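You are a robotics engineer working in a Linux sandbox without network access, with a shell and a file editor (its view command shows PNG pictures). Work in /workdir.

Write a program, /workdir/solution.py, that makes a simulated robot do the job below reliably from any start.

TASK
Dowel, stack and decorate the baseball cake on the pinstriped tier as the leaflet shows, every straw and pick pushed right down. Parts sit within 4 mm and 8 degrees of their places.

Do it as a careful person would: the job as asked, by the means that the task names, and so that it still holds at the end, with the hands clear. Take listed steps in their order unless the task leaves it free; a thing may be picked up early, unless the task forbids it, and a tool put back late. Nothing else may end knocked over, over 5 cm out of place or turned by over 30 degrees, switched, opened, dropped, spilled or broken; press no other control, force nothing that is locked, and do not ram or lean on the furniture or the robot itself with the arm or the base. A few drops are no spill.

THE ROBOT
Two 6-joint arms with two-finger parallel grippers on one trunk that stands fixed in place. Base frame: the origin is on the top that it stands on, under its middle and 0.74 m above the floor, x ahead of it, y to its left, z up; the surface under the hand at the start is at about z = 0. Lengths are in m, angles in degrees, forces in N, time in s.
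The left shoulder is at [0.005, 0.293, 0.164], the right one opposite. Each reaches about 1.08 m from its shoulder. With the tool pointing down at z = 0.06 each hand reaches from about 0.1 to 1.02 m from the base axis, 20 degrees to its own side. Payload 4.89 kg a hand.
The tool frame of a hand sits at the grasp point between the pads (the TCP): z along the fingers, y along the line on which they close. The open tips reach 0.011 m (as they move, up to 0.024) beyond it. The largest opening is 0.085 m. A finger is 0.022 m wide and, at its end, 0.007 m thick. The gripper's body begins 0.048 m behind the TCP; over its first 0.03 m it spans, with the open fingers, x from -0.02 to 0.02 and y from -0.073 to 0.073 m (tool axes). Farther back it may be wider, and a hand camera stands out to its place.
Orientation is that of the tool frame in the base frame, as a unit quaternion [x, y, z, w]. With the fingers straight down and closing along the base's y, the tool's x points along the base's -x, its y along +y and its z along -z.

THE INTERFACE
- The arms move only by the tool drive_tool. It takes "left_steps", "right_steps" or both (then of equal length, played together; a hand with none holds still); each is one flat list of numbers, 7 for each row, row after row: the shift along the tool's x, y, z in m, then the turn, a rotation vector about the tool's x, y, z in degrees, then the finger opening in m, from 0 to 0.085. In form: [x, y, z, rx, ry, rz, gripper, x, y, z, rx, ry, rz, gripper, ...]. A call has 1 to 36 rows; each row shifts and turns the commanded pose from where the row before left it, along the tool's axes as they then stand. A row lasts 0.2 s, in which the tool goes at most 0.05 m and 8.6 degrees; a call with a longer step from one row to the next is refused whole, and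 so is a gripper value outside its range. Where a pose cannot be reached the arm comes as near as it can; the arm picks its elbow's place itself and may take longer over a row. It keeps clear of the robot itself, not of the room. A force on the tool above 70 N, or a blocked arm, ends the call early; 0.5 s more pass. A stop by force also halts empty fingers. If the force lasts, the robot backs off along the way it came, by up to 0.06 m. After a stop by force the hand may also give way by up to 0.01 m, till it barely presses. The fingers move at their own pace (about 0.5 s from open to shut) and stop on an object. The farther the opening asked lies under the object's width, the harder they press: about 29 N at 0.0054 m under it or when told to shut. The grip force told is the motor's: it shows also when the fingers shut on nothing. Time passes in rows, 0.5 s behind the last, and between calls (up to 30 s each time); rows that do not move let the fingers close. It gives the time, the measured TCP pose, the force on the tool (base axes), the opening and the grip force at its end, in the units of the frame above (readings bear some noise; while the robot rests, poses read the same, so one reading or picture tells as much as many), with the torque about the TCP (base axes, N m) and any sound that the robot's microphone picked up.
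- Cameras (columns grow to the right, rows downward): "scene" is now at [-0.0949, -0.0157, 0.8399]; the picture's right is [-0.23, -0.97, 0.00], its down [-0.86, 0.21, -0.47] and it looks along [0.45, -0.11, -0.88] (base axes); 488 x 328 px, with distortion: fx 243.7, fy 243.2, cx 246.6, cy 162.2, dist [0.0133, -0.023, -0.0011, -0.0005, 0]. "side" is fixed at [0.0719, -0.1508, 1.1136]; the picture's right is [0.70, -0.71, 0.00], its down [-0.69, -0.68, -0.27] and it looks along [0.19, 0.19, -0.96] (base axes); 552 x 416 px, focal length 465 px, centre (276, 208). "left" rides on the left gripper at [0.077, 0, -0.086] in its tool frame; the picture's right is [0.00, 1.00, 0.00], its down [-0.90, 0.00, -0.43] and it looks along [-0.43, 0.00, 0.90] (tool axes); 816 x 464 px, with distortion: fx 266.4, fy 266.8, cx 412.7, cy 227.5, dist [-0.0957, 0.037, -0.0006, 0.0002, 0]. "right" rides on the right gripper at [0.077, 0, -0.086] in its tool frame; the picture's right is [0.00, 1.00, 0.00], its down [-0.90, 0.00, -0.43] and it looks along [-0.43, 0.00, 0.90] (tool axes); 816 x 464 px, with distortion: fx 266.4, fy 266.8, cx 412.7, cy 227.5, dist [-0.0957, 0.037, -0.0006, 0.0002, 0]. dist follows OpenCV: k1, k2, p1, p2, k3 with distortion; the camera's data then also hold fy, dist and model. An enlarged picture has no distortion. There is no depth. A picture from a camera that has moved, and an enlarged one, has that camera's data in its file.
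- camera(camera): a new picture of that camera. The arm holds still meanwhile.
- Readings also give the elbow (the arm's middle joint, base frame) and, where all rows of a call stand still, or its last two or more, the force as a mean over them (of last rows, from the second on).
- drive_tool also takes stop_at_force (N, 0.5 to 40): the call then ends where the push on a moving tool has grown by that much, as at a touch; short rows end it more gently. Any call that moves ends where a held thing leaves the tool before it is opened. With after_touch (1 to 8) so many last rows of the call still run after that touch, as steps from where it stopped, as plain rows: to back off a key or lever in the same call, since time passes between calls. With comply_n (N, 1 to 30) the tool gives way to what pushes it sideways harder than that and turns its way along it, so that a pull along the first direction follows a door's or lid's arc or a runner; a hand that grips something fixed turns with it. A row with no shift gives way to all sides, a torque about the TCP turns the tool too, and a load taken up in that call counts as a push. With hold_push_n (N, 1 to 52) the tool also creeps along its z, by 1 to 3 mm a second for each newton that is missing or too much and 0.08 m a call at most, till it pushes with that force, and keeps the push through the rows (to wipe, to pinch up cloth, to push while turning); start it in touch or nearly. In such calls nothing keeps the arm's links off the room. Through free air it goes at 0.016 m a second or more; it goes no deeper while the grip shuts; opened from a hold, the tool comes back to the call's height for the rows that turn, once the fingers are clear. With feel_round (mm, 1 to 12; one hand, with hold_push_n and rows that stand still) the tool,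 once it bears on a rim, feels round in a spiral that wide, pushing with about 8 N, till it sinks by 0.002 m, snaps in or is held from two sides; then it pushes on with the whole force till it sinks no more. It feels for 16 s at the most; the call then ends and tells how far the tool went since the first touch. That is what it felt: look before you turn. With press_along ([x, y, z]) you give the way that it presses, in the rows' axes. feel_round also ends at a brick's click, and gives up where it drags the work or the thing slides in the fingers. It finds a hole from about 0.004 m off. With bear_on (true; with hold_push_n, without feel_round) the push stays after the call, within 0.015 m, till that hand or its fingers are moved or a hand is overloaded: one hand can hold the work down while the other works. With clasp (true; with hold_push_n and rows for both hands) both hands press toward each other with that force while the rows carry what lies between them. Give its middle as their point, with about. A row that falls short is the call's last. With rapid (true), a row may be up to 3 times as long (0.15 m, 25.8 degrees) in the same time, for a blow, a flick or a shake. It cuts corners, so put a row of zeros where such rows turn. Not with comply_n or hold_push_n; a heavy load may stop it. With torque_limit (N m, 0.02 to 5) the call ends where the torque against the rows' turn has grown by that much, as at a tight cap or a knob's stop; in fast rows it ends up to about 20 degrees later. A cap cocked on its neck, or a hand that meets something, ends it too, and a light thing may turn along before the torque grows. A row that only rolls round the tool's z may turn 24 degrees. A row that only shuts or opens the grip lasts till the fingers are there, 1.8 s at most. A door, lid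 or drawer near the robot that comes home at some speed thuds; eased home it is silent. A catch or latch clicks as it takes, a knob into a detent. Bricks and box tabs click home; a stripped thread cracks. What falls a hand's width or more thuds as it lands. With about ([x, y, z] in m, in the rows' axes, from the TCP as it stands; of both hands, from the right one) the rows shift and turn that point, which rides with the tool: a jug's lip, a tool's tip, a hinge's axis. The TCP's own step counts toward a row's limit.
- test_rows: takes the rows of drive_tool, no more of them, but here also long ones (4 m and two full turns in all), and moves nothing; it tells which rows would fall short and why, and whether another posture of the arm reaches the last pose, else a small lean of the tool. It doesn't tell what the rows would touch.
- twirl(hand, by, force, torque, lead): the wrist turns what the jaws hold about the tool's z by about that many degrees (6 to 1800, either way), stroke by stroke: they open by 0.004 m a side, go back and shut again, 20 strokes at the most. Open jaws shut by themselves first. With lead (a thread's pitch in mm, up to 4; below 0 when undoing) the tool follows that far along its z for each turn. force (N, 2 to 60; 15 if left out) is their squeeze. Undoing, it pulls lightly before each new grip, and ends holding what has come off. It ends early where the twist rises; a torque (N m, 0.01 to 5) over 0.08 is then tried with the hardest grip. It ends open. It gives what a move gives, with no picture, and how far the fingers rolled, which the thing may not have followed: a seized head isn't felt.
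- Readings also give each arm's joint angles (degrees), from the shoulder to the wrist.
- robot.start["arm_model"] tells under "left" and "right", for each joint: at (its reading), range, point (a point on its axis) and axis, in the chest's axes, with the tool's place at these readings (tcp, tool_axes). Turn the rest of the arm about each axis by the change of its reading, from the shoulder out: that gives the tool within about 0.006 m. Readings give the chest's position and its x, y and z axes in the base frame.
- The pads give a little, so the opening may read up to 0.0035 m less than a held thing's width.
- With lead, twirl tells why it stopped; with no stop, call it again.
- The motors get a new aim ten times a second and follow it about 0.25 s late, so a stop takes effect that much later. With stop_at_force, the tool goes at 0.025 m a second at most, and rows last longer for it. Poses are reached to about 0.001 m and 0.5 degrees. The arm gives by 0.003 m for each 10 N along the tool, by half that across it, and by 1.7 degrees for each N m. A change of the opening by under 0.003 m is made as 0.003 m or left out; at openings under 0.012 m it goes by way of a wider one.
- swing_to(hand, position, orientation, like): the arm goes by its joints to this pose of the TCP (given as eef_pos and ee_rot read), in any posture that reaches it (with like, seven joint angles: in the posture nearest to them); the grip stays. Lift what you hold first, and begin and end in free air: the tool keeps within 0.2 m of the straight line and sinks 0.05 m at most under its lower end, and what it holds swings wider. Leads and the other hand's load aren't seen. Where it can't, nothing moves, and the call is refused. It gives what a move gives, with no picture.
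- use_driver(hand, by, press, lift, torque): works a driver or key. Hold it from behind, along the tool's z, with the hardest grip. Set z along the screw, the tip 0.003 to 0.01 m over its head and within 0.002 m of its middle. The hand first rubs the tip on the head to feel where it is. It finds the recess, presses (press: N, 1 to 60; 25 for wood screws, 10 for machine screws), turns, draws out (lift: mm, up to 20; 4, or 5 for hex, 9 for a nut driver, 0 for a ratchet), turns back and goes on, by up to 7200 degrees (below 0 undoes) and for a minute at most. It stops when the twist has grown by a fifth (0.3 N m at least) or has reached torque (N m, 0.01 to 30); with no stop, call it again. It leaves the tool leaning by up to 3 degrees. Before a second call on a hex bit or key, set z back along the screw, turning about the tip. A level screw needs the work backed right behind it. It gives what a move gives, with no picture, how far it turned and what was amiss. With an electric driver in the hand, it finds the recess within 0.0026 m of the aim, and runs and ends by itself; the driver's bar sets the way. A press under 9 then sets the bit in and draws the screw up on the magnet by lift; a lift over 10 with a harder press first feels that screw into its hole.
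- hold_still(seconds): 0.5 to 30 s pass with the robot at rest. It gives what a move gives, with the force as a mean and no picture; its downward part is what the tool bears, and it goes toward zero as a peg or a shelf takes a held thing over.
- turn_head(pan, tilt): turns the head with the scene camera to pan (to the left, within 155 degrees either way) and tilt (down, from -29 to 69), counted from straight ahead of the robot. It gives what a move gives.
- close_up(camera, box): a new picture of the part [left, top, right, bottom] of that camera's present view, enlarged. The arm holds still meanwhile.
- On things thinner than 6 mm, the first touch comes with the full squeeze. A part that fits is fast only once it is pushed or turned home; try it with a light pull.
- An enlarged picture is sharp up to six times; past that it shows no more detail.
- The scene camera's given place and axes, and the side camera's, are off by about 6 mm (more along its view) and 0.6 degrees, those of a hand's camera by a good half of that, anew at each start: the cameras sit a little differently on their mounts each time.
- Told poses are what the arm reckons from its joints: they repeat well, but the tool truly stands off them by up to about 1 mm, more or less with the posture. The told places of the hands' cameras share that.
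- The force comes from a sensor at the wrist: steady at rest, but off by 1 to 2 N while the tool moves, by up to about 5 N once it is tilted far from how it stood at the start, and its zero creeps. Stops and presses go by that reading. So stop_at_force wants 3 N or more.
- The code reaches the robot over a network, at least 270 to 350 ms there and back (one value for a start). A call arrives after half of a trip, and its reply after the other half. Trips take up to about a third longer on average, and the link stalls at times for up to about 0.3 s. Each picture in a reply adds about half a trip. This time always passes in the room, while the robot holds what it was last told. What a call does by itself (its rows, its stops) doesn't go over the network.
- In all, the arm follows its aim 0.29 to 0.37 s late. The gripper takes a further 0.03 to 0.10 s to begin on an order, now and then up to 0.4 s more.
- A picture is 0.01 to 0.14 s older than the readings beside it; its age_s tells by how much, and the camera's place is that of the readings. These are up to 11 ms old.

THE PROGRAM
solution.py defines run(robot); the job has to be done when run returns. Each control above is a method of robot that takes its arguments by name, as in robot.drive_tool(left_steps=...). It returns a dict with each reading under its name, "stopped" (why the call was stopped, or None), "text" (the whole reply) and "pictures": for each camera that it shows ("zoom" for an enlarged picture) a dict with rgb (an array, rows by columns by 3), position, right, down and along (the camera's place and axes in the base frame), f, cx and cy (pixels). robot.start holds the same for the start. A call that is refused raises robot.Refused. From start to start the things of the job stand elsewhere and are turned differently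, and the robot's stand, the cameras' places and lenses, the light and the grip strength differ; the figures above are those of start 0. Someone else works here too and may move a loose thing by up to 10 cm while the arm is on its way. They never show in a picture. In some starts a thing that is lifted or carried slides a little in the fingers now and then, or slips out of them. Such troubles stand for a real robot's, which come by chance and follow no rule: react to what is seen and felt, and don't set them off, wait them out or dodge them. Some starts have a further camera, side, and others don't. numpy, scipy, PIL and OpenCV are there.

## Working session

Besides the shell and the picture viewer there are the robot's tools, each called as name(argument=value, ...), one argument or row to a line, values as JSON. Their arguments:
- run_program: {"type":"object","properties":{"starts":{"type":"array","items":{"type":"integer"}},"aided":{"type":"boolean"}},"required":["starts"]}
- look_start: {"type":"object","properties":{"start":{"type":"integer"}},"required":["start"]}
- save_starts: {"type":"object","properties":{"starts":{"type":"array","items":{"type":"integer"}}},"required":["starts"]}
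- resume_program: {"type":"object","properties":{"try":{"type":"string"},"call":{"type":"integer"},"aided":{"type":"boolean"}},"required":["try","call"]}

Start 0 reads:
time_s: 0.0
left_eef_pos: [0.5583, 0.0575, 0.3612]
left_ee_rot: [-0.001, 1.0, 0.0, 0.0]
left_wrist_force: [0.0, 0.0, 0.0]
left_wrist_torque: [0.0, 0.0, 0.0]
left_grip_width: 0.0852
left_grasp_force: 0.2
left_joint angles: [23.5, 15.1, 0.0, 70.7, 85.8, 90.0, 23.6]
left_elbow: [0.1589, 0.3691, 0.574]
right_eef_pos: [0.3746, -0.2911, 0.3835]
right_ee_rot: [-0.001, 1.0, 0.0, 0.0]
right_wrist_force: [0.0, 0.0, 0.0]
right_wrist_torque: [0.0, 0.0, 0.0]
right_grip_width: 0.0852
right_grasp_force: 0.1
right_joint angles: [-1.0, -24.0, 0.0, 103.2, 79.3, 90.0, -1.0]
right_elbow: [-0.113, -0.4099, 0.552]
chest position: [-0.0, 0.0001, 0.1642]
chest axes: [[1.0, 0.0004, 0.0], [-0.0004, 1.0, 0.0], [0.0, 0.0, 1.0]]
head pan, tilt: [-13.5, 62.2]
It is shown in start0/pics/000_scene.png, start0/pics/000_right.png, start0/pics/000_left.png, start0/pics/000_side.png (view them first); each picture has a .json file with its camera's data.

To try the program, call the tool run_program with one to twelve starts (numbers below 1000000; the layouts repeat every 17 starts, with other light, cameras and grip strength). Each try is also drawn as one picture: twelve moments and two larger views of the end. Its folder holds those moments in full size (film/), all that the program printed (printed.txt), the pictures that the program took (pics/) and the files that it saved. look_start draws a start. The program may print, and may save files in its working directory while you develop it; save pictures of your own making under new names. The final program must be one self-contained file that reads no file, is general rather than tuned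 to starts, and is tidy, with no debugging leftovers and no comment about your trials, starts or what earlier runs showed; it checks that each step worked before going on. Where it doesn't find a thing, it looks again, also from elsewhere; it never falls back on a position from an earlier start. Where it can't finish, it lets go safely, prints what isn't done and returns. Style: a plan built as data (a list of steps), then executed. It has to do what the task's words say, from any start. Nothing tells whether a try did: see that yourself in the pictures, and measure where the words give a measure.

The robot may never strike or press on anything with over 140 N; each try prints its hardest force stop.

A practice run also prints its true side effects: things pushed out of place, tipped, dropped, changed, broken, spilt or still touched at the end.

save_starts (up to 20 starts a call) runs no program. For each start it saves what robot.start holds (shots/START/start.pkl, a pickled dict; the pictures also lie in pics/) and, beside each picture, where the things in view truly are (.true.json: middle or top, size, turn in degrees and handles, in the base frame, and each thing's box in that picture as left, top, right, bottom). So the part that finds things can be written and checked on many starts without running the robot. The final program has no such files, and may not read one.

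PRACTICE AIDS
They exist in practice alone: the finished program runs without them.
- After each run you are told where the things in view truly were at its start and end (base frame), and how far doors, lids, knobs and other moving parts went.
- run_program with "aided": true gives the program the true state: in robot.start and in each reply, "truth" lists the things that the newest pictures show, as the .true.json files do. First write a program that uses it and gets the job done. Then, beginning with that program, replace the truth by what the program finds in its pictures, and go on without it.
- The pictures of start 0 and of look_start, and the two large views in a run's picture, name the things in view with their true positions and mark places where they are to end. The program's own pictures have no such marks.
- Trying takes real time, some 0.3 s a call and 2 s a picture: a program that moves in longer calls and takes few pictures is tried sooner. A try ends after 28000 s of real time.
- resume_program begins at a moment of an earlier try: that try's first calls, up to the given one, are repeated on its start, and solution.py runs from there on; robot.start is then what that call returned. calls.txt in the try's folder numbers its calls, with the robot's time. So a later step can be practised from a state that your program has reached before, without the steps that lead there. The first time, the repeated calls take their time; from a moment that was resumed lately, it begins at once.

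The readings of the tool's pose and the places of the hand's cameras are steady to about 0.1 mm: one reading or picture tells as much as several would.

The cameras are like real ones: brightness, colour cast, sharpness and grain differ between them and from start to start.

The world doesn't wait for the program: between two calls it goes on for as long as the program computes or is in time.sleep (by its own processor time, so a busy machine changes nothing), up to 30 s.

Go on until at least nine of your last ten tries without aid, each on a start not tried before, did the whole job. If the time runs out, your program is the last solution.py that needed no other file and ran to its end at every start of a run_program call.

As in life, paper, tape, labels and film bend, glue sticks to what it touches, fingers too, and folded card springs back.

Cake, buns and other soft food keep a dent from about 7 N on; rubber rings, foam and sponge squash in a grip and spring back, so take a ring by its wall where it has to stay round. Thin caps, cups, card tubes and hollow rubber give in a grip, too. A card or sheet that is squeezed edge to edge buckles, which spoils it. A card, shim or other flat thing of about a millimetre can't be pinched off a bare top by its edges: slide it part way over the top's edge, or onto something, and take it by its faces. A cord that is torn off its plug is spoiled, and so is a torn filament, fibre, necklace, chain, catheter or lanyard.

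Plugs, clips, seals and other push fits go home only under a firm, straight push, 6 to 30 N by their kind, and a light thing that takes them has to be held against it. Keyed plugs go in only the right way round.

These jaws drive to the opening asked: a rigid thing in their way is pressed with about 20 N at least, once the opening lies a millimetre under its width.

```bash
cd /workdir; ls -laR . | head -50; cat start0/pics/*.json; nproc; free -g
```

```text
.:
total 16
drwxr-xr-x  4 agent agent 4096 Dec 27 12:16 .
drwxr-xr-x 22 root  root  4096 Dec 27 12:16 ..
drwxr-xr-x  2 agent agent 4096 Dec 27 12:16 pics
drwxr-xr-x  3 agent agent 4096 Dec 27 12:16 start0

./pics:
total 8
drwxr-xr-x 2 agent agent 4096 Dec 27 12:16 .
drwxr-xr-x 4 agent agent 4096 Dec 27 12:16 ..

./start0:
total 12
drwxr-xr-x 3 agent agent 4096 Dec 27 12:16 .
drwxr-xr-x 4 agent agent 4096 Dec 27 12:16 ..
drwxr-xr-x 2 agent agent 4096 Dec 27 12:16 pics

./start0/pics:
total 1616
drwxr-xr-x 2 agent agent   4096 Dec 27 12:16 .
drwxr-xr-x 3 agent agent   4096 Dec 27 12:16 ..
-rw-r--r-- 1 agent agent    271 Jan  1  1970 000_left.json
-rw-r--r-- 1 agent agent 502895 Jan  1  1970 000_left.png
-rw-r--r-- 1 agent agent    273 Jan  1  1970 000_right.json
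-rw-r--r-- 1 agent agent 482838 Jan  1  1970 000_right.png
-rw-r--r-- 1 agent agent    277 Jan  1  1970 000_scene.json
-rw-r--r-- 1 agent agent 263091 Jan  1  1970 000_scene.png
-rw-r--r-- 1 agent agent    199 Jan  1  1970 000_side.json
-rw-r--r-- 1 agent agent 376256 Jan  1  1970 000_side.png
{"position": [0.4809, 0.0566, 0.4471], "right": [-0.0018, 1.0, 0.0008], "down": [0.9019, 0.0012, 0.432], "along": [0.432, 0.0016, -0.9019], "f": 266.4, "cx": 412.7, "cy": 227.5, "fy": 266.8, "dist": [-0.0957, 0.037, -0.0006, 0.0002, 0], "model": "radial", "age_s": 0.046}{"position": [0.299, -0.2907, 0.4694], "right": [-0.0014, 1.0, 0.0009], "down": [0.9019, 0.0009, 0.4321], "along": [0.4321, 0.0014, -0.9019], "f": 266.4, "cx": 412.7, "cy": 227.5, "fy": 266.8, "dist": [-0.0957, 0.037, -0.0006, 0.0002, 0], "model": "radial", "age_s": 0.027}{"position": [-0.0949, -0.0157, 0.8399], "right": [-0.2326, -0.9726, 0.0], "down": [-0.86, 0.2056, -0.467], "along": [0.4542, -0.1086, -0.8842], "f": 243.7, "cx": 246.6, "cy": 162.2, "fy": 243.2, "dist": [0.0133, -0.023, -0.0011, -0.0005, 0], "model": "radial", "age_s": 0.034}{"position": [0.0719, -0.1508, 1.1136], "right": [0.7013, -0.7129, 0.0], "down": [-0.6873, -0.6761, -0.2656], "along": [0.1893, 0.1863, -0.9641], "f": 464.7, "cx": 276.0, "cy": 208.0, "age_s": 0.037}2
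               total        used        free      shared  buff/cache   available
Mem:               3           0           3           0           0           3
Swap:              0           0           0
```

View /workdir/start0/pics/000_scene.png

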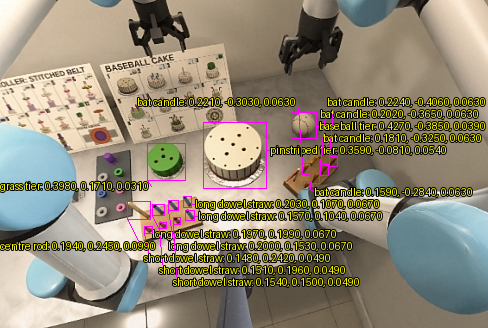

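View /workdir/start0/pics/000_right.png

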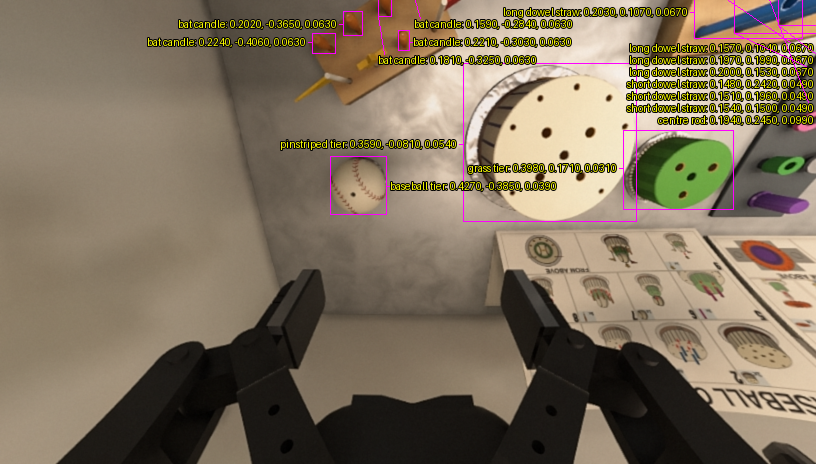

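View /workdir/start0/pics/000_left.png

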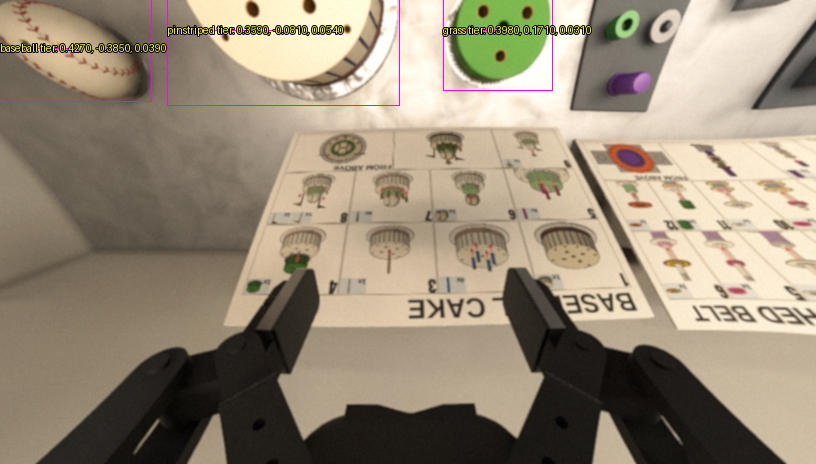

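View /workdir/start0/pics/000_side.png

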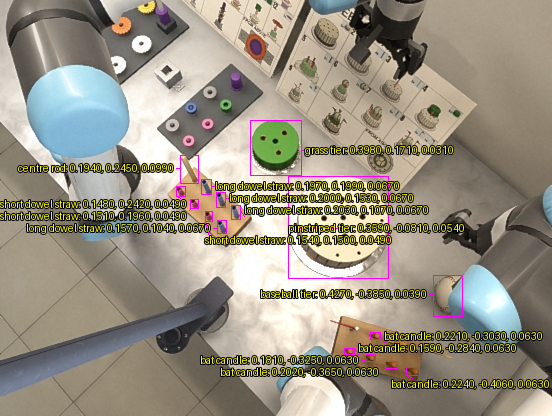

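save_starts(
  starts=[0,1,2,3,4,5,6,7,8,9,10,11,12,13,14,15,16],
)

```text
shots/0: start.pkl, pics/000_scene.true.json, pics/000_right.true.json, pics/000_left.true.json, pics/000_side.true.json
shots/1: start.pkl, pics/000_scene.true.json, pics/000_right.true.json, pics/000_left.true.json, pics/000_side.true.json
shots/2: start.pkl, pics/000_scene.true.json, pics/000_right.true.json, pics/000_left.true.json, pics/000_side.true.json
shots/3: start.pkl, pics/000_scene.true.json, pics/000_right.true.json, pics/000_left.true.json, pics/000_side.true.json
shots/4: start.pkl, pics/000_scene.true.json, pics/000_right.true.json, pics/000_left.true.json, pics/000_side.true.json
shots/5: start.pkl, pics/000_scene.true.json, pics/000_right.true.json, pics/000_left.true.json, pics/000_side.true.json
shots/6: start.pkl, pics/000_scene.true.json, pics/000_right.true.json, pics/000_left.true.json, pics/000_side.true.json
shots/7: start.pkl, pics/000_scene.true.json, pics/000_right.true.json, pics/000_left.true.json, pics/000_side.true.json
shots/8: start.pkl, pics/000_scene.true.json, pics/000_right.true.json, pics/000_left.true.json, pics/000_side.true.json
shots/9: start.pkl, pics/000_scene.true.json, pics/000_right.true.json, pics/000_left.true.json, pics/000_side.true.json
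shots/10: start.pkl, pics/000_scene.true.json, pics/000_right.true.json, pics/000_left.true.json, pics/000_side.true.json
shots/11: start.pkl, pics/000_scene.true.json, pics/000_right.true.json, pics/000_left.true.json, pics/000_side.true.json
shots/12: start.pkl, pics/000_scene.true.json, pics/000_right.true.json, pics/000_left.true.json, pics/000_side.true.json
shots/13: start.pkl, pics/000_scene.true.json, pics/000_right.true.json, pics/000_left.true.json, pics/000_side.true.json
shots/14: start.pkl, pics/000_scene.true.json, pics/000_right.true.json, pics/000_left.true.json, pics/000_side.true.json
shots/15: start.pkl, pics/000_scene.true.json, pics/000_right.true.json, pics/000_left.true.json, pics/000_side.true.json
shots/16: start.pkl, pics/000_scene.true.json, pics/000_right.true.json, pics/000_left.true.json, pics/000_side.true.json
```

```bash
cd /workdir; ls -R shots | head -40; cat shots/0/pics/000_scene.true.json; python3 -c "
import pickle,numpy as np
d=pickle.load(open('shots/0/start.pkl','rb'))
for k,v in d.items():
    if k=='pictures':
        for c,p in v.items(): print(c,{a:(b.shape if a=='rgb' else b) for a,b in p.items()})
    else: print(k,v)
"; python3 --version; python3 -c "import cv2,scipy,numpy;print(cv2.__version__,scipy.__version__,numpy.__version__)"
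```

```text
shots:
0
1
10
11
12
13
14
15
16
2
3
4
5
6
7
8
9

shots/0:
pics
start.pkl

shots/0/pics:
000_left.json
000_left.png
000_left.true.json
000_right.json
000_right.png
000_right.true.json
000_scene.json
000_scene.png
000_scene.true.json
000_side.json
000_side.png
000_side.true.json

shots/1:
pics
start.pkl
{"time_s": 0.0, "things": [{"name": "pinstriped tier", "centre": [0.359, -0.081, 0.054], "size": [0.244, 0.244, 0.107], "yaw": -88.0, "tilt": 0, "foot_top_z": [0.0, 0.107], "box": [203, 122, 266, 188]}, {"name": "grass tier", "centre": [0.398, 0.171, 0.031], "size": [0.132, 0.132, 0.062], "yaw": -90.0, "tilt": 0, "foot_top_z": [0.0, 0.062], "box": [147, 143, 185, 180]}, {"name": "baseball tier", "centre": [0.427, -0.385, 0.039], "size": [0.094, 0.094, 0.078], "yaw": -58.0, "tilt": 0, "foot_top_z": [0.0, 0.078], "box": [291, 112, 316, 138]}, {"name": "long dowel straw", "centre": [0.157, 0.104, 0.067], "size": [0.012, 0.012, 0.094], "yaw": 93.0, "tilt": 0, "foot_top_z": [0.02, 0.115], "box": [185, 210, 194, 220]}, {"name": "long dowel straw", "centre": [0.197, 0.199, 0.067], "size": [0.012, 0.012, 0.094], "yaw": 93.0, "tilt": 0, "foot_top_z": [0.02, 0.115], "box": [152, 204, 164, 215]}, {"name": "long dowel straw", "centre": [0.2, 0.153, 0.067], "size": [0.012, 0.012, 0.094], "yaw": 93.0, "tilt": 0, "foot_top_z": [0.02, 0.115], "box": [168, 200, 178, 210]}, {"name": "long dowel straw", "centre": [0.203, 0.107, 0.067], "size": [0.012, 0.012, 0.094], "yaw": 93.0, "tilt": 0, "foot_top_z": [0.02, 0.115], "box": [183, 196, 191, 207]}, {"name": "short dowel straw", "centre": [0.148, 0.242, 0.049], "size": [0.012, 0.012, 0.058], "yaw": 93.0, "tilt": 0, "foot_top_z": [0.02, 0.078], "box": [144, 226, 152, 233]}, {"name": "short dowel straw", "centre": [0.151, 0.196, 0.049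], "size": [0.012, 0.012, 0.058], "yaw": 93.0, "tilt": 0, "foot_top_z": [0.02, 0.078], "box": [159, 222, 166, 228]}, {"name": "short dowel straw", "centre": [0.154, 0.15, 0.049], "size": [0.012, 0.012, 0.058], "yaw": 93.0, "tilt": 0, "foot_top_z": [0.02, 0.078], "box": [173, 217, 180, 224]}, {"name": "centre rod", "centre": [0.194, 0.245, 0.099], "size": [0.012, 0.012, 0.187], "yaw": 93.0, "tilt": 0, "foot_top_z": [0.005, 0.192], "box": [127, 201, 150, 219]}, {"name": "bat candle", "centre": [0.159, -0.284, 0.063], "size": [0.013, 0.013, 0.086], "yaw": 118.0, "tilt": 0, "foot_top_z": [0.02, 0.106], "box": [303, 181, 310, 189]}, {"name": "bat candle", "centre": [0.181, -0.325, 0.063], "size": [0.013, 0.013, 0.086], "yaw": 118.0, "tilt": 0, "foot_top_z": [0.02, 0.106], "box": [311, 173, 319, 183]}, {"name": "bat candle", "centre": [0.202, -0.365, 0.063], "size": [0.013, 0.013, 0.086], "yaw": 118.0, "tilt": 0, "foot_top_z": [0.02, 0.106], "box": [320, 164, 328, 175]}, {"name": "bat candle", "centre": [0.224, -0.406, 0.063], "size": [0.013, 0.013, 0.086], "yaw": 118.0, "tilt": 0, "foot_top_z": [0.02, 0.106], "box": [329, 156, 337, 166]}, {"name": "bat candle", "centre": [0.221, -0.303, 0.063], "size": [0.013, 0.013, 0.086], "yaw": 118.0, "tilt": 0, "foot_top_z": [0.02, 0.106], "box": [302, 163, 309, 174]}]}stopped None
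text time_s: 0.0
left_eef_pos: [0.5583, 0.0575, 0.3612]
left_ee_rot: [-0.001, 1.0, 0.0, 0.0]
left_wrist_force: [0.0, 0.0, 0.0]
left_wrist_torque: [0.0, 0.0, 0.0]
left_grip_width: 0.0852
left_grasp_force: 0.2
left_joint angles: [23.5, 15.1, 0.0, 70.7, 85.8, 90.0, 23.6]
left_elbow: [0.1589, 0.3691, 0.574]
right_eef_pos: [0.3746, -0.2911, 0.3835]
right_ee_rot: [-0.001, 1.0, 0.0, 0.0]
right_wrist_force: [0.0, 0.0, 0.0]
right_wrist_torque: [0.0, 0.0, 0.0]
right_grip_width: 0.0852
right_grasp_force: 0.1
right_joint angles: [-1.0, -24.0, 0.0, 103.2, 79.3, 90.0, -1.0]
right_elbow: [-0.113, -0.4099, 0.552]
chest position: [-0.0, 0.0001, 0.1642]
chest axes: [[1.0, 0.0004, 0.0], [-0.0004, 1.0, 0.0], [0.0, 0.0, 1.0]]
head pan, tilt: [-13.5, 62.2]
time_s 0.0
left_eef_pos [0.5583, 0.0575, 0.3612]
left_ee_rot [-0.001, 1.0, 0.0, 0.0]
left_wrist_force [0.0, 0.0, 0.0]
left_wrist_torque [0.0, 0.0, 0.0]
left_grip_width 0.0852
left_grasp_force 0.2
left_joint angles [23.5, 15.1, 0.0, 70.7, 85.8, 90.0, 23.6]
left_elbow [0.1589, 0.3691, 0.574]
right_eef_pos [0.3746, -0.2911, 0.3835]
right_ee_rot [-0.001, 1.0, 0.0, 0.0]
right_wrist_force [0.0, 0.0, 0.0]
right_wrist_torque [0.0, 0.0, 0.0]
right_grip_width 0.0852
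right_grasp_force 0.1
right_joint angles [-1.0, -24.0, 0.0, 103.2, 79.3, 90.0, -1.0]
right_elbow [-0.113, -0.4099, 0.552]
chest position [-0.0, 0.0001, 0.1642]
chest axes [[1.0, 0.0004, 0.0], [-0.0004, 1.0, 0.0], [0.0, 0.0, 1.0]]
head pan, tilt [-13.5, 62.2]
scene {'position': array([-0.0949, -0.0157,  0.8399]), 'right': array([-0.2326, -0.9726,  0.    ]), 'down': array([-0.86  ,  0.2056, -0.467 ]), 'along': array([ 0.4542, -0.1086, -0.8842]), 'f': 243.7, 'cx': 246.6, 'cy': 162.2, 'fy': 243.2, 'dist': array([ 0.0133, -0.023 , -0.0011, -0.0005,  0.    ]), 'model': 'radial', 'age_s': 0.034, 'rgb': (328, 488, 3)}
right {'position': array([ 0.299 , -0.2907,  0.4694]), 'right': array([-1.4e-03,  1.0e+00,  9.0e-04]), 'down': array([9.019e-01, 9.000e-04, 4.321e-01]), 'along': array([ 0.4321,  0.0014, -0.9019]), 'f': 266.4, 'cx': 412.7, 'cy': 227.5, 'fy': 266.8, 'dist': array([-0.0957,  0.037 , -0.0006,  0.0002,  0.    ]), 'model': 'radial', 'age_s': 0.027, 'rgb': (464, 816, 3)}
left {'position': array([0.4809, 0.0566, 0.4471]), 'right': array([-1.8e-03,  1.0e+00,  8.0e-04]), 'down': array([0.9019, 0.0012, 0.432 ]), 'along': array([ 0.432 ,  0.0016, -0.9019]), 'f': 266.4, 'cx': 412.7, 'cy': 227.5, 'fy': 266.8, 'dist': array([-0.0957,  0.037 , -0.0006,  0.0002,  0.    ]), 'model': 'radial', 'age_s': 0.046, 'rgb': (464, 816, 3)}
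side {'position': array([ 0.0719, -0.1508,  1.1136]), 'right': array([ 0.7013, -0.7129,  0.    ]), 'down': array([-0.6873, -0.6761, -0.2656]), 'along': array([ 0.1893,  0.1863, -0.9641]), 'f': 464.7, 'cx': 276.0, 'cy': 208.0, 'age_s': 0.037, 'rgb': (416, 552, 3)}
arm_model {'left': {'at': [23.49, 15.11, 0.0, 70.7, 85.84, 89.99, 23.55], 'range': [[-170.0, 170.0], [-95.0, 112.0], [0.0, 0.0], [2.0, 164.0], [-66.0, 273.0], [-170.0, 170.0], [-175.0, 175.0]], 'point': [[0.06, 0.42, 0.0], [0.005, 0.2934, 0.0], [0.005, 0.2934, 0.0], [0.1588, 0.3694, 0.4103], [0.5174, 0.2136, 0.439], [0.4668, 0.0971, 0.439], [0.5585, 0.0572, 0.339]], 'axis': [[0.0, 0.0, -1.0], [0.3986, 0.9171, 0.0], [0.0, 0.0, 0.0], [0.3986, 0.9171, 0.0], [-0.3986, -0.9171, 0.0], [0.9171, -0.3986, 0.0005], [-0.0004, 0.0004, 1.0]], 'slides': [False, False, False, False, False, False, False], 'tcp': [0.5586, 0.0571, 0.197], 'tool_axes': [[-1.0, -0.001, -0.0004], [-0.001, 1.0, -0.0004], [0.0004, -0.0004, -1.0]]}, 'right': {'at': [-0.97, -23.99, 0.0, 103.24, 79.29, 90.02, -1.0], 'range': [[-170.0, 170.0], [-95.0, 112.0], [0.0, 0.0], [2.0, 164.0], [-66.0, 273.0], [-170.0, 170.0], [-175.0, 175.0]], 'point': [[0.06, -0.42, 0.0], [0.0623, -0.282, 0.0], [0.0623, -0.282, 0.0], [-0.1127, -0.4101, 0.3883], [0.2724, -0.4166, 0.4615], [0.2745, -0.2896, 0.4615], [0.3746, -0.2913, 0.3615]], 'axis': [[0.0, 0.0, 1.0], [0.0169, 0.9999, 0.0], [0.0, 0.0, 0.0], [0.0169, 0.9999, 0.0], [-0.0169, -0.9999, 0.0], [-0.9999, 0.0169, -0.0008], [0.0008, -0.0003, -1.0]], 'slides': [False, False, False, False, False, False, False], 'tcp': [0.3747, -0.2914, 0.2195], 'tool_axes': [[-1.0, -0.0006, -0.0008], [-0.0006, 1.0, -0.0003], [0.0008, -0.0003, -1.0]]}}
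Python 3.13.15
4.12.0 1.16.1 2.3.5
```

```bash
cd /workdir; mkdir -p v; python3 -c "
import pickle,numpy as np,cv2,json
ims=[]
for s in range(17):
    d=pickle.load(open(f'shots/{s}/start.pkl','rb'))
    im=d['pictures']['scene']['rgb'].copy()
    cv2.putText(im,str(s),(5,25),0,0.8,(255,0,0),2)
    ims.append(im)
    print(s,list(d['pictures']),d['left_eef_pos'],d['right_eef_pos'],d['head pan, tilt'] if 'head pan, tilt' in d else '', d['pictures']['scene']['position'],d['chest position'])
    th={}
    for c in d['pictures']:
        for t in json.load(open(f'shots/{s}/pics/000_{c}.true.json'))['things']:
            th[(t['name'],tuple(t['centre']))]=t
    for k,t in sorted(th.items()): print('    ',t['name'],t['centre'],t['size'],t['yaw'],t['foot_top_z'])
ims.append(ims[0]*0)
for k in range(2):
    g=np.vstack([np.hstack(ims[k*9+i*3:k*9+i*3+3]) for i in range(3)])
    cv2.imwrite(f'v/scenes{k}.png',g[:,:,::-1])
" > v/list.txt; grep -v 'candle\|straw' v/list.txt; cut -c1-24 v/list.txt | grep -v '^[0-9]' | sed 's/\[.*//' | sort | uniq -c
```

```text
0 ['scene', 'right', 'left', 'side'] [0.5583, 0.0575, 0.3612] [0.3746, -0.2911, 0.3835] [-13.5, 62.2] [-0.0949 -0.0157  0.8399] [-0.0, 0.0001, 0.1642]
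     baseball tier [0.427, -0.385, 0.039] [0.094, 0.094, 0.078] -58.0 [0.0, 0.078]
     centre rod [0.194, 0.245, 0.099] [0.012, 0.012, 0.187] 93.0 [0.005, 0.192]
     grass tier [0.398, 0.171, 0.031] [0.132, 0.132, 0.062] -90.0 [0.0, 0.062]
     pinstriped tier [0.359, -0.081, 0.054] [0.244, 0.244, 0.107] -88.0 [0.0, 0.107]
1 ['scene', 'right', 'left', 'side'] [0.5845, 0.3021, 0.3531] [0.5339, -0.173, 0.312] [0.7, 60.4] [-9.090e-02  8.000e-04  8.421e-01] [0.0, 0.0001, 0.1641]
     baseball tier [0.577, -0.231, 0.039] [0.094, 0.094, 0.078] -160.0 [0.0, 0.078]
     centre rod [0.274, 0.313, 0.099] [0.012, 0.012, 0.187] 93.0 [0.005, 0.192]
     grass tier [0.416, 0.222, 0.031] [0.132, 0.132, 0.062] -84.0 [0.0, 0.062]
     pinstriped tier [0.329, -0.012, 0.054] [0.244, 0.244, 0.107] -91.0 [0.0, 0.107]
2 ['scene', 'right', 'left', 'side'] [0.3879, -0.0031, 0.382] [0.3786, -0.4145, 0.3774] [-13.7, 59.9] [-0.0923 -0.0165  0.8426] [0.0001, -0.0, 0.1641]
     baseball tier [0.45, -0.379, 0.039] [0.094, 0.094, 0.078] 57.0 [0.0, 0.078]
     centre rod [0.306, 0.194, 0.099] [0.012, 0.012, 0.187] 94.0 [0.005, 0.192]
     grass tier [0.44, 0.161, 0.031] [0.132, 0.132, 0.062] -83.0 [0.0, 0.062]
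     pinstriped tier [0.353, -0.121, 0.054] [0.244, 0.244, 0.107] -93.0 [0.0, 0.107]
3 ['scene', 'right', 'left', 'side'] [0.541, 0.1465, 0.3427] [0.519, -0.2134, 0.312] [-10.6, 63.5] [-0.096  -0.0119  0.8383] [0.0001, -0.0001, 0.1638]
     baseball tier [0.373, -0.254, 0.039] [0.094, 0.094, 0.078] 93.0 [0.0, 0.078]
     centre rod [0.22, 0.299, 0.099] [0.012, 0.012, 0.187] 80.0 [0.005, 0.192]
     grass tier [0.345, 0.266, 0.031] [0.132, 0.132, 0.062] -91.0 [0.0, 0.062]
     pinstriped tier [0.362, -0.035, 0.054] [0.244, 0.244, 0.107] -91.0 [0.0, 0.107]
4 ['scene', 'right', 'left', 'side'] [0.5531, -0.0928, 0.2853] [0.4514, -0.4968, 0.386] [-54.9, 49.3] [-0.1131 -0.0666  0.8566] [-0.0, 0.0002, 0.164]
     baseball tier [0.369, -0.666, 0.039] [0.094, 0.094, 0.078] -27.0 [0.0, 0.078]
     cake leaflet [0.622, -0.275, 0.133] [0.42, 0.193, 0.265] -90.0 [0.0, 0.265]
     centre rod [0.306, -0.093, 0.099] [0.012, 0.012, 0.187] 90.0 [0.005, 0.192]
     grass tier [0.431, -0.18, 0.031] [0.132, 0.132, 0.062] -86.0 [0.0, 0.062]
     pennant [0.222, -0.822, 0.072] [0.059, 0.006, 0.135] -94.0 [0.003, 0.14]
     pennant [0.237, -0.628, 0.072] [0.059, 0.006, 0.135] 86.0 [0.003, 0.14]
     pinstriped tier [0.315, -0.429, 0.054] [0.244, 0.244, 0.107] -94.0 [0.0, 0.107]
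     star topper [0.227, -0.748, 0.061] [0.042, 0.008, 0.082] -94.0 [0.02, 0.102]
5 ['scene', 'right', 'left', 'side'] [0.6022, 0.1525, 0.2961] [0.3734, -0.2933, 0.2973] [-11.2, 62.8] [-0.0952 -0.0128  0.8391] [-0.0, -0.0001, 0.164]
     baseball tier [0.404, -0.3, 0.039] [0.094, 0.094, 0.078] -174.0 [0.0, 0.078]
     centre rod [0.248, 0.262, 0.099] [0.012, 0.012, 0.187] 97.0 [0.005, 0.192]
     grass tier [0.399, 0.203, 0.031] [0.132, 0.132, 0.062] -90.0 [0.0, 0.062]
     pinstriped tier [0.298, -0.067, 0.054] [0.244, 0.244, 0.107] -92.0 [0.0, 0.107]
6 ['scene', 'right', 'left', 'side'] [0.537, 0.1633, 0.3729] [0.487, -0.2784, 0.362] [-8.1, 59.9] [-0.091  -0.0098  0.8426] [0.0002, -0.0001, 0.164]
     baseball tier [0.49, -0.252, 0.039] [0.094, 0.094, 0.078] 164.0 [0.0, 0.078]
     centre rod [0.281, 0.294, 0.099] [0.012, 0.012, 0.187] 78.0 [0.005, 0.192]
     grass tier [0.418, 0.243, 0.031] [0.132, 0.132, 0.062] -73.0 [0.0, 0.062]
     pinstriped tier [0.354, -0.025, 0.054] [0.244, 0.244, 0.107] 89.0 [0.0, 0.107]
7 ['scene', 'right', 'left', 'side'] [0.3858, -0.0468, 0.3721] [0.4283, -0.4853, 0.32] [-31.3, 52.0] [-0.0928 -0.0409  0.8528] [0.0001, 0.0002, 0.1642]
     baseball tier [0.517, -0.555, 0.039] [0.094, 0.094, 0.078] -144.0 [0.0, 0.078]
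     centre rod [0.295, 0.08, 0.099] [0.012, 0.012, 0.187] 86.0 [0.005, 0.192]
     grass tier [0.442, 0.009, 0.031] [0.132, 0.132, 0.062] -87.0 [0.0, 0.062]
     pinstriped tier [0.352, -0.223, 0.054] [0.244, 0.244, 0.107] -90.0 [0.0, 0.107]
8 ['scene', 'right', 'left', 'side'] [0.5593, -0.0426, 0.3071] [0.3992, -0.494, 0.3182] [-31.2, 58.1] [-0.0985 -0.0373  0.8448] [-0.0001, -0.0, 0.164]
     baseball tier [0.439, -0.676, 0.039] [0.094, 0.094, 0.078] 46.0 [0.0, 0.078]
     centre rod [0.3, -0.112, 0.099] [0.012, 0.012, 0.187] 94.0 [0.005, 0.192]
     grass tier [0.428, -0.161, 0.031] [0.132, 0.132, 0.062] -80.0 [0.0, 0.062]
     pinstriped tier [0.369, -0.425, 0.054] [0.244, 0.244, 0.107] -89.0 [0.0, 0.107]
9 ['scene', 'right', 'left', 'side'] [0.5574, 0.0645, 0.3774] [0.4327, -0.4504, 0.3659] [-18.7, 60.7] [-0.0949 -0.0221  0.8416] [0.0001, -0.0, 0.164]
     baseball tier [0.566, -0.334, 0.039] [0.094, 0.094, 0.078] -18.0 [0.0, 0.078]
     centre rod [0.2, 0.205, 0.099] [0.012, 0.012, 0.187] 107.0 [0.005, 0.192]
     grass tier [0.433, 0.146, 0.031] [0.132, 0.132, 0.062] -93.0 [0.0, 0.062]
     pinstriped tier [0.39, -0.124, 0.054] [0.244, 0.244, 0.107] -90.0 [0.0, 0.107]
10 ['scene', 'right', 'left', 'side'] [0.473, -0.0417, 0.2899] [0.3532, -0.4359, 0.3041] [-15.3, 62.9] [-0.0964 -0.0175  0.839 ] [0.0001, -0.0, 0.1641]
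     baseball tier [0.465, -0.385, 0.039] [0.094, 0.094, 0.078] -29.0 [0.0, 0.078]
     centre rod [0.187, 0.208, 0.099] [0.012, 0.012, 0.187] 104.0 [0.005, 0.192]
     grass tier [0.362, 0.116, 0.031] [0.132, 0.132, 0.062] -82.0 [0.0, 0.062]
     pinstriped tier [0.333, -0.119, 0.054] [0.244, 0.244, 0.107] 95.0 [0.0, 0.107]
11 ['scene', 'right', 'left', 'side'] [0.5561, 0.0666, 0.3196] [0.4419, -0.3452, 0.332] [-16.1, 62.2] [-0.0958 -0.0186  0.8399] [0.0, 0.0, 0.164]
     baseball tier [0.47, -0.315, 0.039] [0.094, 0.094, 0.078] 49.0 [0.0, 0.078]
     centre rod [0.201, 0.24, 0.099] [0.012, 0.012, 0.187] 85.0 [0.005, 0.192]
     grass tier [0.35, 0.181, 0.031] [0.132, 0.132, 0.062] -108.0 [0.0, 0.062]
     pinstriped tier [0.307, -0.08, 0.054] [0.244, 0.244, 0.107] -93.0 [0.0, 0.107]
12 ['scene', 'right', 'left', 'side'] [0.3883, -0.0196, 0.352] [0.2416, -0.3035, 0.3149] [-42.3, 56.8] [-0.1057 -0.0495  0.8465] [-0.0, 0.0001, 0.1639]
     baseball tier [0.424, -0.78, 0.039] [0.094, 0.094, 0.078] 90.0 [0.0, 0.078]
     centre rod [0.194, -0.098, 0.099] [0.012, 0.012, 0.187] 96.0 [0.005, 0.192]
     grass tier [0.382, -0.194, 0.031] [0.132, 0.132, 0.062] -95.0 [0.0, 0.062]
     pinstriped tier [0.315, -0.431, 0.054] [0.244, 0.244, 0.107] -94.0 [0.0, 0.107]
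13 ['scene', 'right', 'left', 'side'] [0.4599, 0.1179, 0.3735] [0.4356, -0.3534, 0.356] [-13.4, 60.5] [-0.093  -0.016   0.8419] [0.0001, -0.0001, 0.164]
     baseball tier [0.575, -0.311, 0.039] [0.094, 0.094, 0.078] 59.0 [0.0, 0.078]
     centre rod [0.226, 0.236, 0.099] [0.012, 0.012, 0.187] 69.0 [0.005, 0.192]
     grass tier [0.386, 0.207, 0.031] [0.132, 0.132, 0.062] -89.0 [0.0, 0.062]
     pinstriped tier [0.266, -0.079, 0.054] [0.244, 0.244, 0.107] -86.0 [0.0, 0.107]
14 ['scene', 'right', 'left', 'side'] [0.5612, -0.0055, 0.338] [0.4273, -0.3632, 0.3453] [-22.8, 60.1] [-0.0959 -0.027   0.8424] [0.0001, 0.0001, 0.164]
     baseball tier [0.535, -0.433, 0.039] [0.094, 0.094, 0.078] -11.0 [0.0, 0.078]
     centre rod [0.276, 0.201, 0.099] [0.012, 0.012, 0.187] 84.0 [0.005, 0.192]
     grass tier [0.433, 0.105, 0.031] [0.132, 0.132, 0.062] -91.0 [0.0, 0.062]
     pinstriped tier [0.365, -0.132, 0.054] [0.244, 0.244, 0.107] -88.0 [0.0, 0.107]
15 ['scene', 'right', 'left', 'side'] [0.3888, 0.0039, 0.377] [0.4945, -0.4815, 0.2845] [-18.3, 61.3] [-0.0955 -0.0214  0.841 ] [0.0001, 0.0, 0.164]
     baseball tier [0.518, -0.33, 0.039] [0.094, 0.094, 0.078] 94.0 [0.0, 0.078]
     centre rod [0.217, 0.198, 0.099] [0.012, 0.012, 0.187] 85.0 [0.005, 0.192]
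     grass tier [0.404, 0.168, 0.031] [0.132, 0.132, 0.062] -86.0 [0.0, 0.062]
     pinstriped tier [0.384, -0.128, 0.054] [0.244, 0.244, 0.107] -94.0 [0.0, 0.107]
16 ['scene', 'right', 'left', 'side'] [0.5704, 0.209, 0.3423] [0.5144, -0.2249, 0.3307] [-2.9, 58.7] [-0.089  -0.0037  0.8441] [0.0001, 0.0, 0.1639]
     baseball tier [0.588, -0.235, 0.039] [0.094, 0.094, 0.078] -64.0 [0.0, 0.078]
     centre rod [0.238, 0.281, 0.099] [0.012, 0.012, 0.187] 86.0 [0.005, 0.192]
     grass tier [0.435, 0.193, 0.031] [0.132, 0.132, 0.062] -85.0 [0.0, 0.062]
     pinstriped tier [0.34, -0.032, 0.054] [0.244, 0.244, 0.107] -90.0 [0.0, 0.107]
     17      baseball tier 
     81      bat candle 
      1      cake leaflet 
     17      centre rod 
     17      grass tier 
     68      long dowel straw 
      2      pennant 
     17      pinstriped tier 
     51      short dowel straw 
      1      star topper 
```

View /workdir/v/scenes0.png

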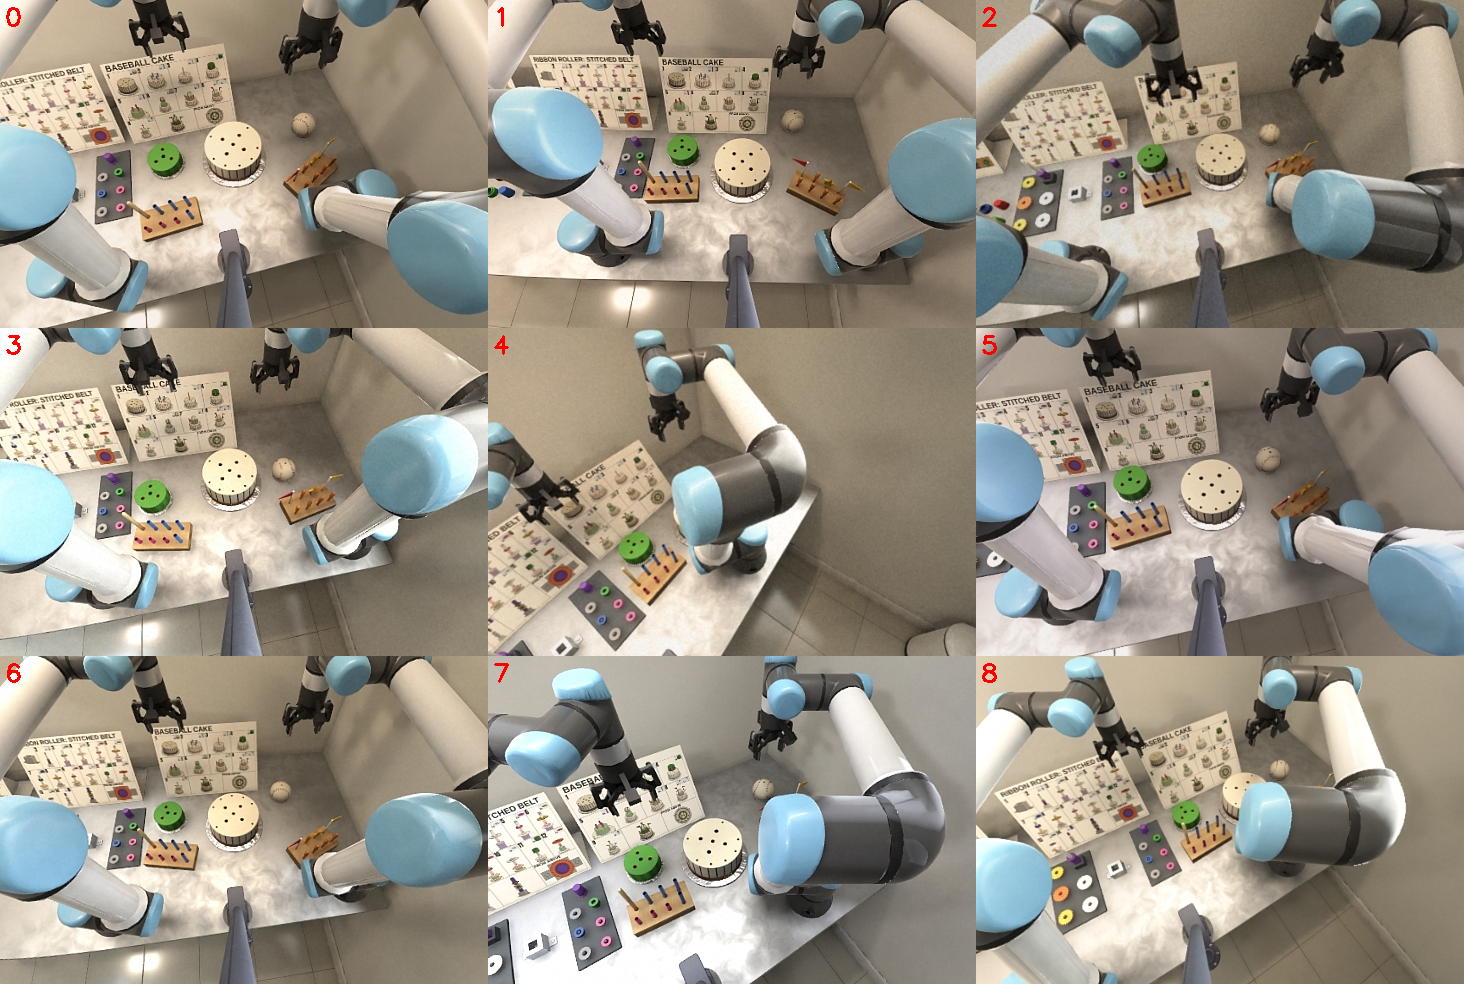

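View /workdir/v/scenes1.png

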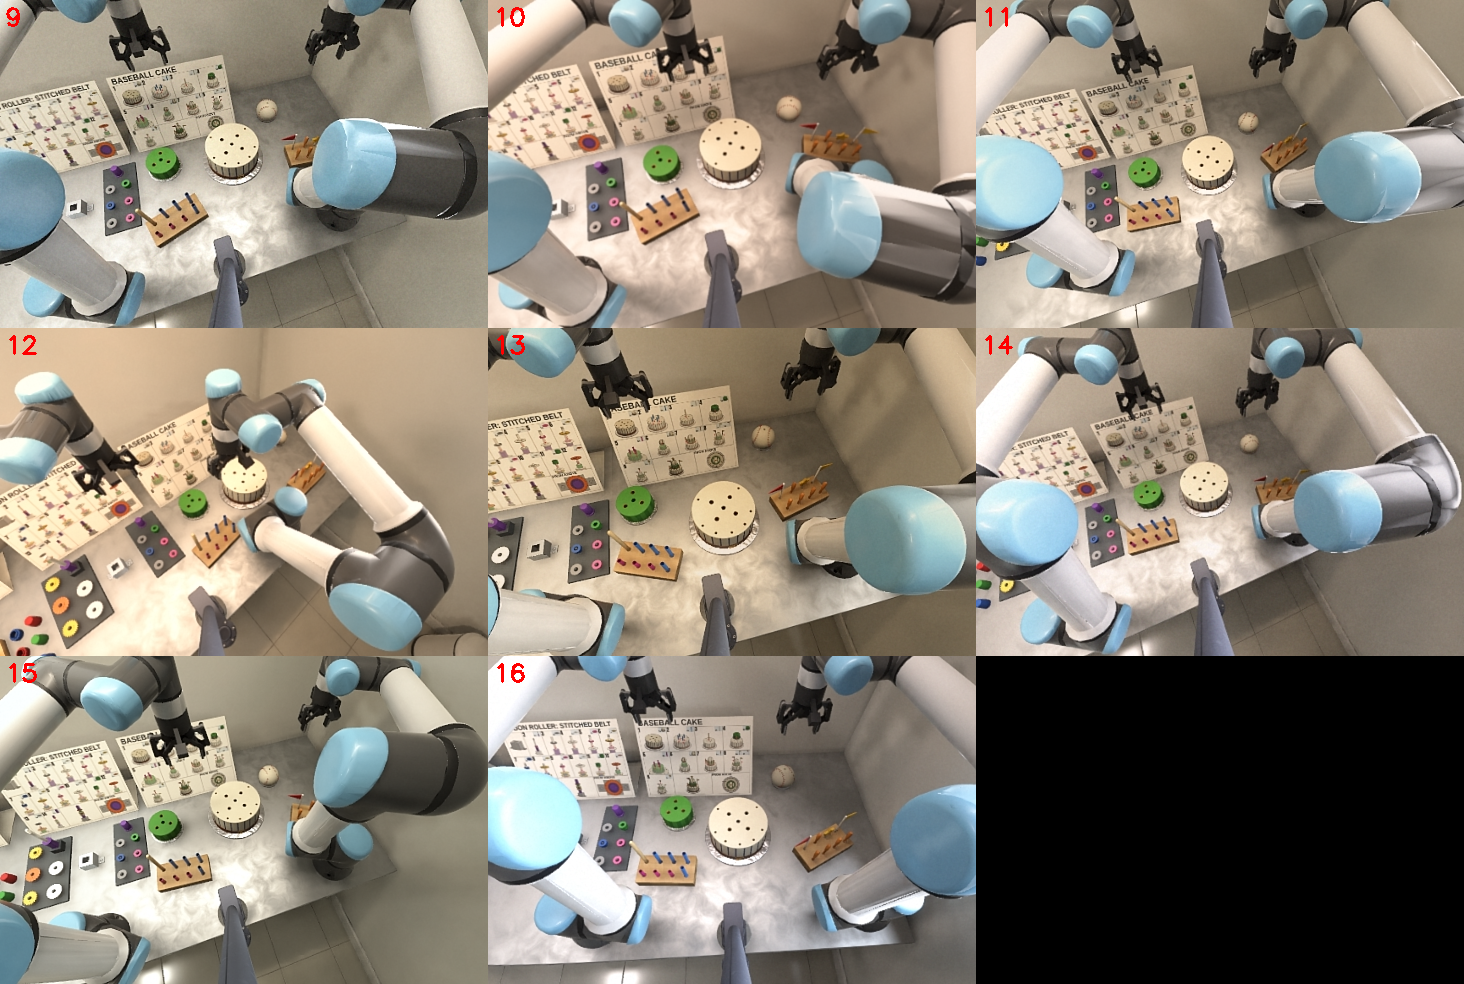

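```bash
cd /workdir; cat > solution.py <<'E'
import numpy as np, cv2
def run(robot):
    r = robot.close_up(camera="scene", box=[95,35,240,145])
    print(r["text"])
    p = r["pictures"]["zoom"]; print({k:(v.shape if k=='rgb' else v) for k,v in p.items()})
    r = robot.close_up(camera="left", box=[225,120,660,330])
    p = r["pictures"]["zoom"]; print({k:(v.shape if k=='rgb' else v) for k,v in p.items()})
    for box in ([500,200,640,310],[410,200,550,310],[320,200,460,310],[235,200,375,310],
                [490,150,610,230],[415,150,535,230],[340,150,460,230],[260,150,380,230],
                [480,115,580,180],[395,115,495,180],[290,115,400,180]):
        r = robot.close_up(camera="left", box=box)
        p = r["pictures"]["zoom"]; print(p['rgb'].shape, p['f'],p['cx'],p['cy'],p['along'])
    r = robot.close_up(camera="side", box=[280,0,480,190])
    r = robot.close_up(camera="side", box=[320,300,440,400])
    r = robot.close_up(camera="side", box=[150,140,270,250])
    r = robot.close_up(camera="side", box=[240,110,400,290])
    print(r["text"])
E
```

```text
(no output)
```

run_program(
  starts=[0],
)

```text
start 0: the program ran to its end; ended at 7 s after 17 calls; force stops 0; side effects: none; picture: runs/002_start0/film.png
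truly, at the start (base frame, m): pinstriped tier middle [0.359, -0.081, 0.054], turned -88.0 degrees; grass tier middle [0.398, 0.171, 0.031], turned -90.0 degrees; baseball tier middle [0.427, -0.385, 0.039], turned -58.0 degrees; long dowel straw middle [0.157, 0.104, 0.067], turned 93.0 degrees; long dowel straw middle [0.197, 0.199, 0.067], turned 93.0 degrees; long dowel straw middle [0.2, 0.153, 0.067], turned 93.0 degrees; long dowel straw middle [0.203, 0.107, 0.067], turned 93.0 degrees; short dowel straw middle [0.148, 0.242, 0.049], turned 93.0 degrees; short dowel straw middle [0.151, 0.196, 0.049], turned 93.0 degrees; short dowel straw middle [0.154, 0.15, 0.049], turned 93.0 degrees; centre rod middle [0.194, 0.245, 0.099], turned 93.0 degrees; bat candle middle [0.159, -0.284, 0.063], turned 118.0 degrees; bat candle middle [0.181, -0.325, 0.063], turned 118.0 degrees; bat candle middle [0.202, -0.365, 0.063], turned 118.0 degrees; bat candle middle [0.224, -0.406, 0.063], turned 118.0 degrees; bat candle middle [0.221, -0.303, 0.063], turned 118.0 degrees
truly, at the end (base frame, m): pinstriped tier middle [0.359, -0.081, 0.054], turned -88.0 degrees; grass tier middle [0.398, 0.171, 0.031], turned -90.0 degrees; baseball tier middle [0.427, -0.385, 0.039], turned -58.0 degrees; long dowel straw middle [0.157, 0.104, 0.067], turned 93.0 degrees; long dowel straw middle [0.197, 0.199, 0.067], turned 93.0 degrees; long dowel straw middle [0.2, 0.153, 0.067], turned 93.0 degrees; long dowel straw middle [0.203, 0.107, 0.067], turned 93.0 degrees; short dowel straw middle [0.148, 0.242, 0.049], turned 93.0 degrees; short dowel straw middle [0.151, 0.196, 0.049], turned 93.0 degrees; short dowel straw middle [0.154, 0.15, 0.049], turned 93.0 degrees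; centre rod middle [0.194, 0.245, 0.099], turned 93.0 degrees; bat candle middle [0.159, -0.284, 0.063], turned 118.0 degrees; bat candle middle [0.181, -0.325, 0.063], turned 118.0 degrees; bat candle middle [0.202, -0.365, 0.063], turned 118.0 degrees; bat candle middle [0.224, -0.406, 0.063], turned 118.0 degrees; bat candle middle [0.221, -0.303, 0.063], turned 118.0 degrees
2.97 times; it has an f, cx and cy of its own
{'position': array([-0.0949, -0.0156,  0.8399]), 'right': array([-0.233 , -0.9725,  0.    ]), 'down': array([-0.8599,  0.206 , -0.467 ]), 'along': array([ 0.4542, -0.1088, -0.8842]), 'f': 724.6, 'cx': 478.8, 'cy': 378.1, 'age_s': 0.044, 'rgb': (327, 488, 3)}
{'position': array([0.4809, 0.0563, 0.4471]), 'right': array([-1.4e-03,  1.0e+00,  7.0e-04]), 'down': array([9.019e-01, 9.000e-04, 4.321e-01]), 'along': array([ 0.4321,  0.0013, -0.9019]), 'f': 471.5, 'cx': 349.7, 'cy': 233.7, 'age_s': 0.042, 'rgb': (459, 816, 3)}
(459, 816, 3) 1050.2 -240.8 113.9 [ 0.432   0.0014 -0.9019]
(459, 816, 3) 1079.4 126.4 113.9 [ 0.432   0.0016 -0.9019]
(459, 816, 3) 1093.6 503.8 113.8 [ 0.432   0.0016 -0.9019]
(459, 816, 3) 1064.5 854.9 113.9 [ 0.432   0.0016 -0.9019]
(459, 816, 3) 1457.6 -372.1 443.8 [ 0.432   0.0015 -0.9019]
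(459, 816, 3) 1492.7 50.0 444.6 [ 0.432   0.0015 -0.9019]
(459, 816, 3) 1509.0 481.4 444.4 [ 0.432   0.0016 -0.9019]
(459, 816, 3) 1476.7 937.2 444.2 [ 0.432   0.0015 -0.9019]
(459, 816, 3) 1753.8 -391.6 773.5 [ 0.432   0.0016 -0.9019]
(459, 816, 3) 1812.6 182.4 782.7 [ 0.432   0.0016 -0.9019]
(459, 816, 3) 1784.0 875.8 777.6 [ 0.432   0.0015 -0.9019]
2.31 times; it has an f, cx and cy of its own
```

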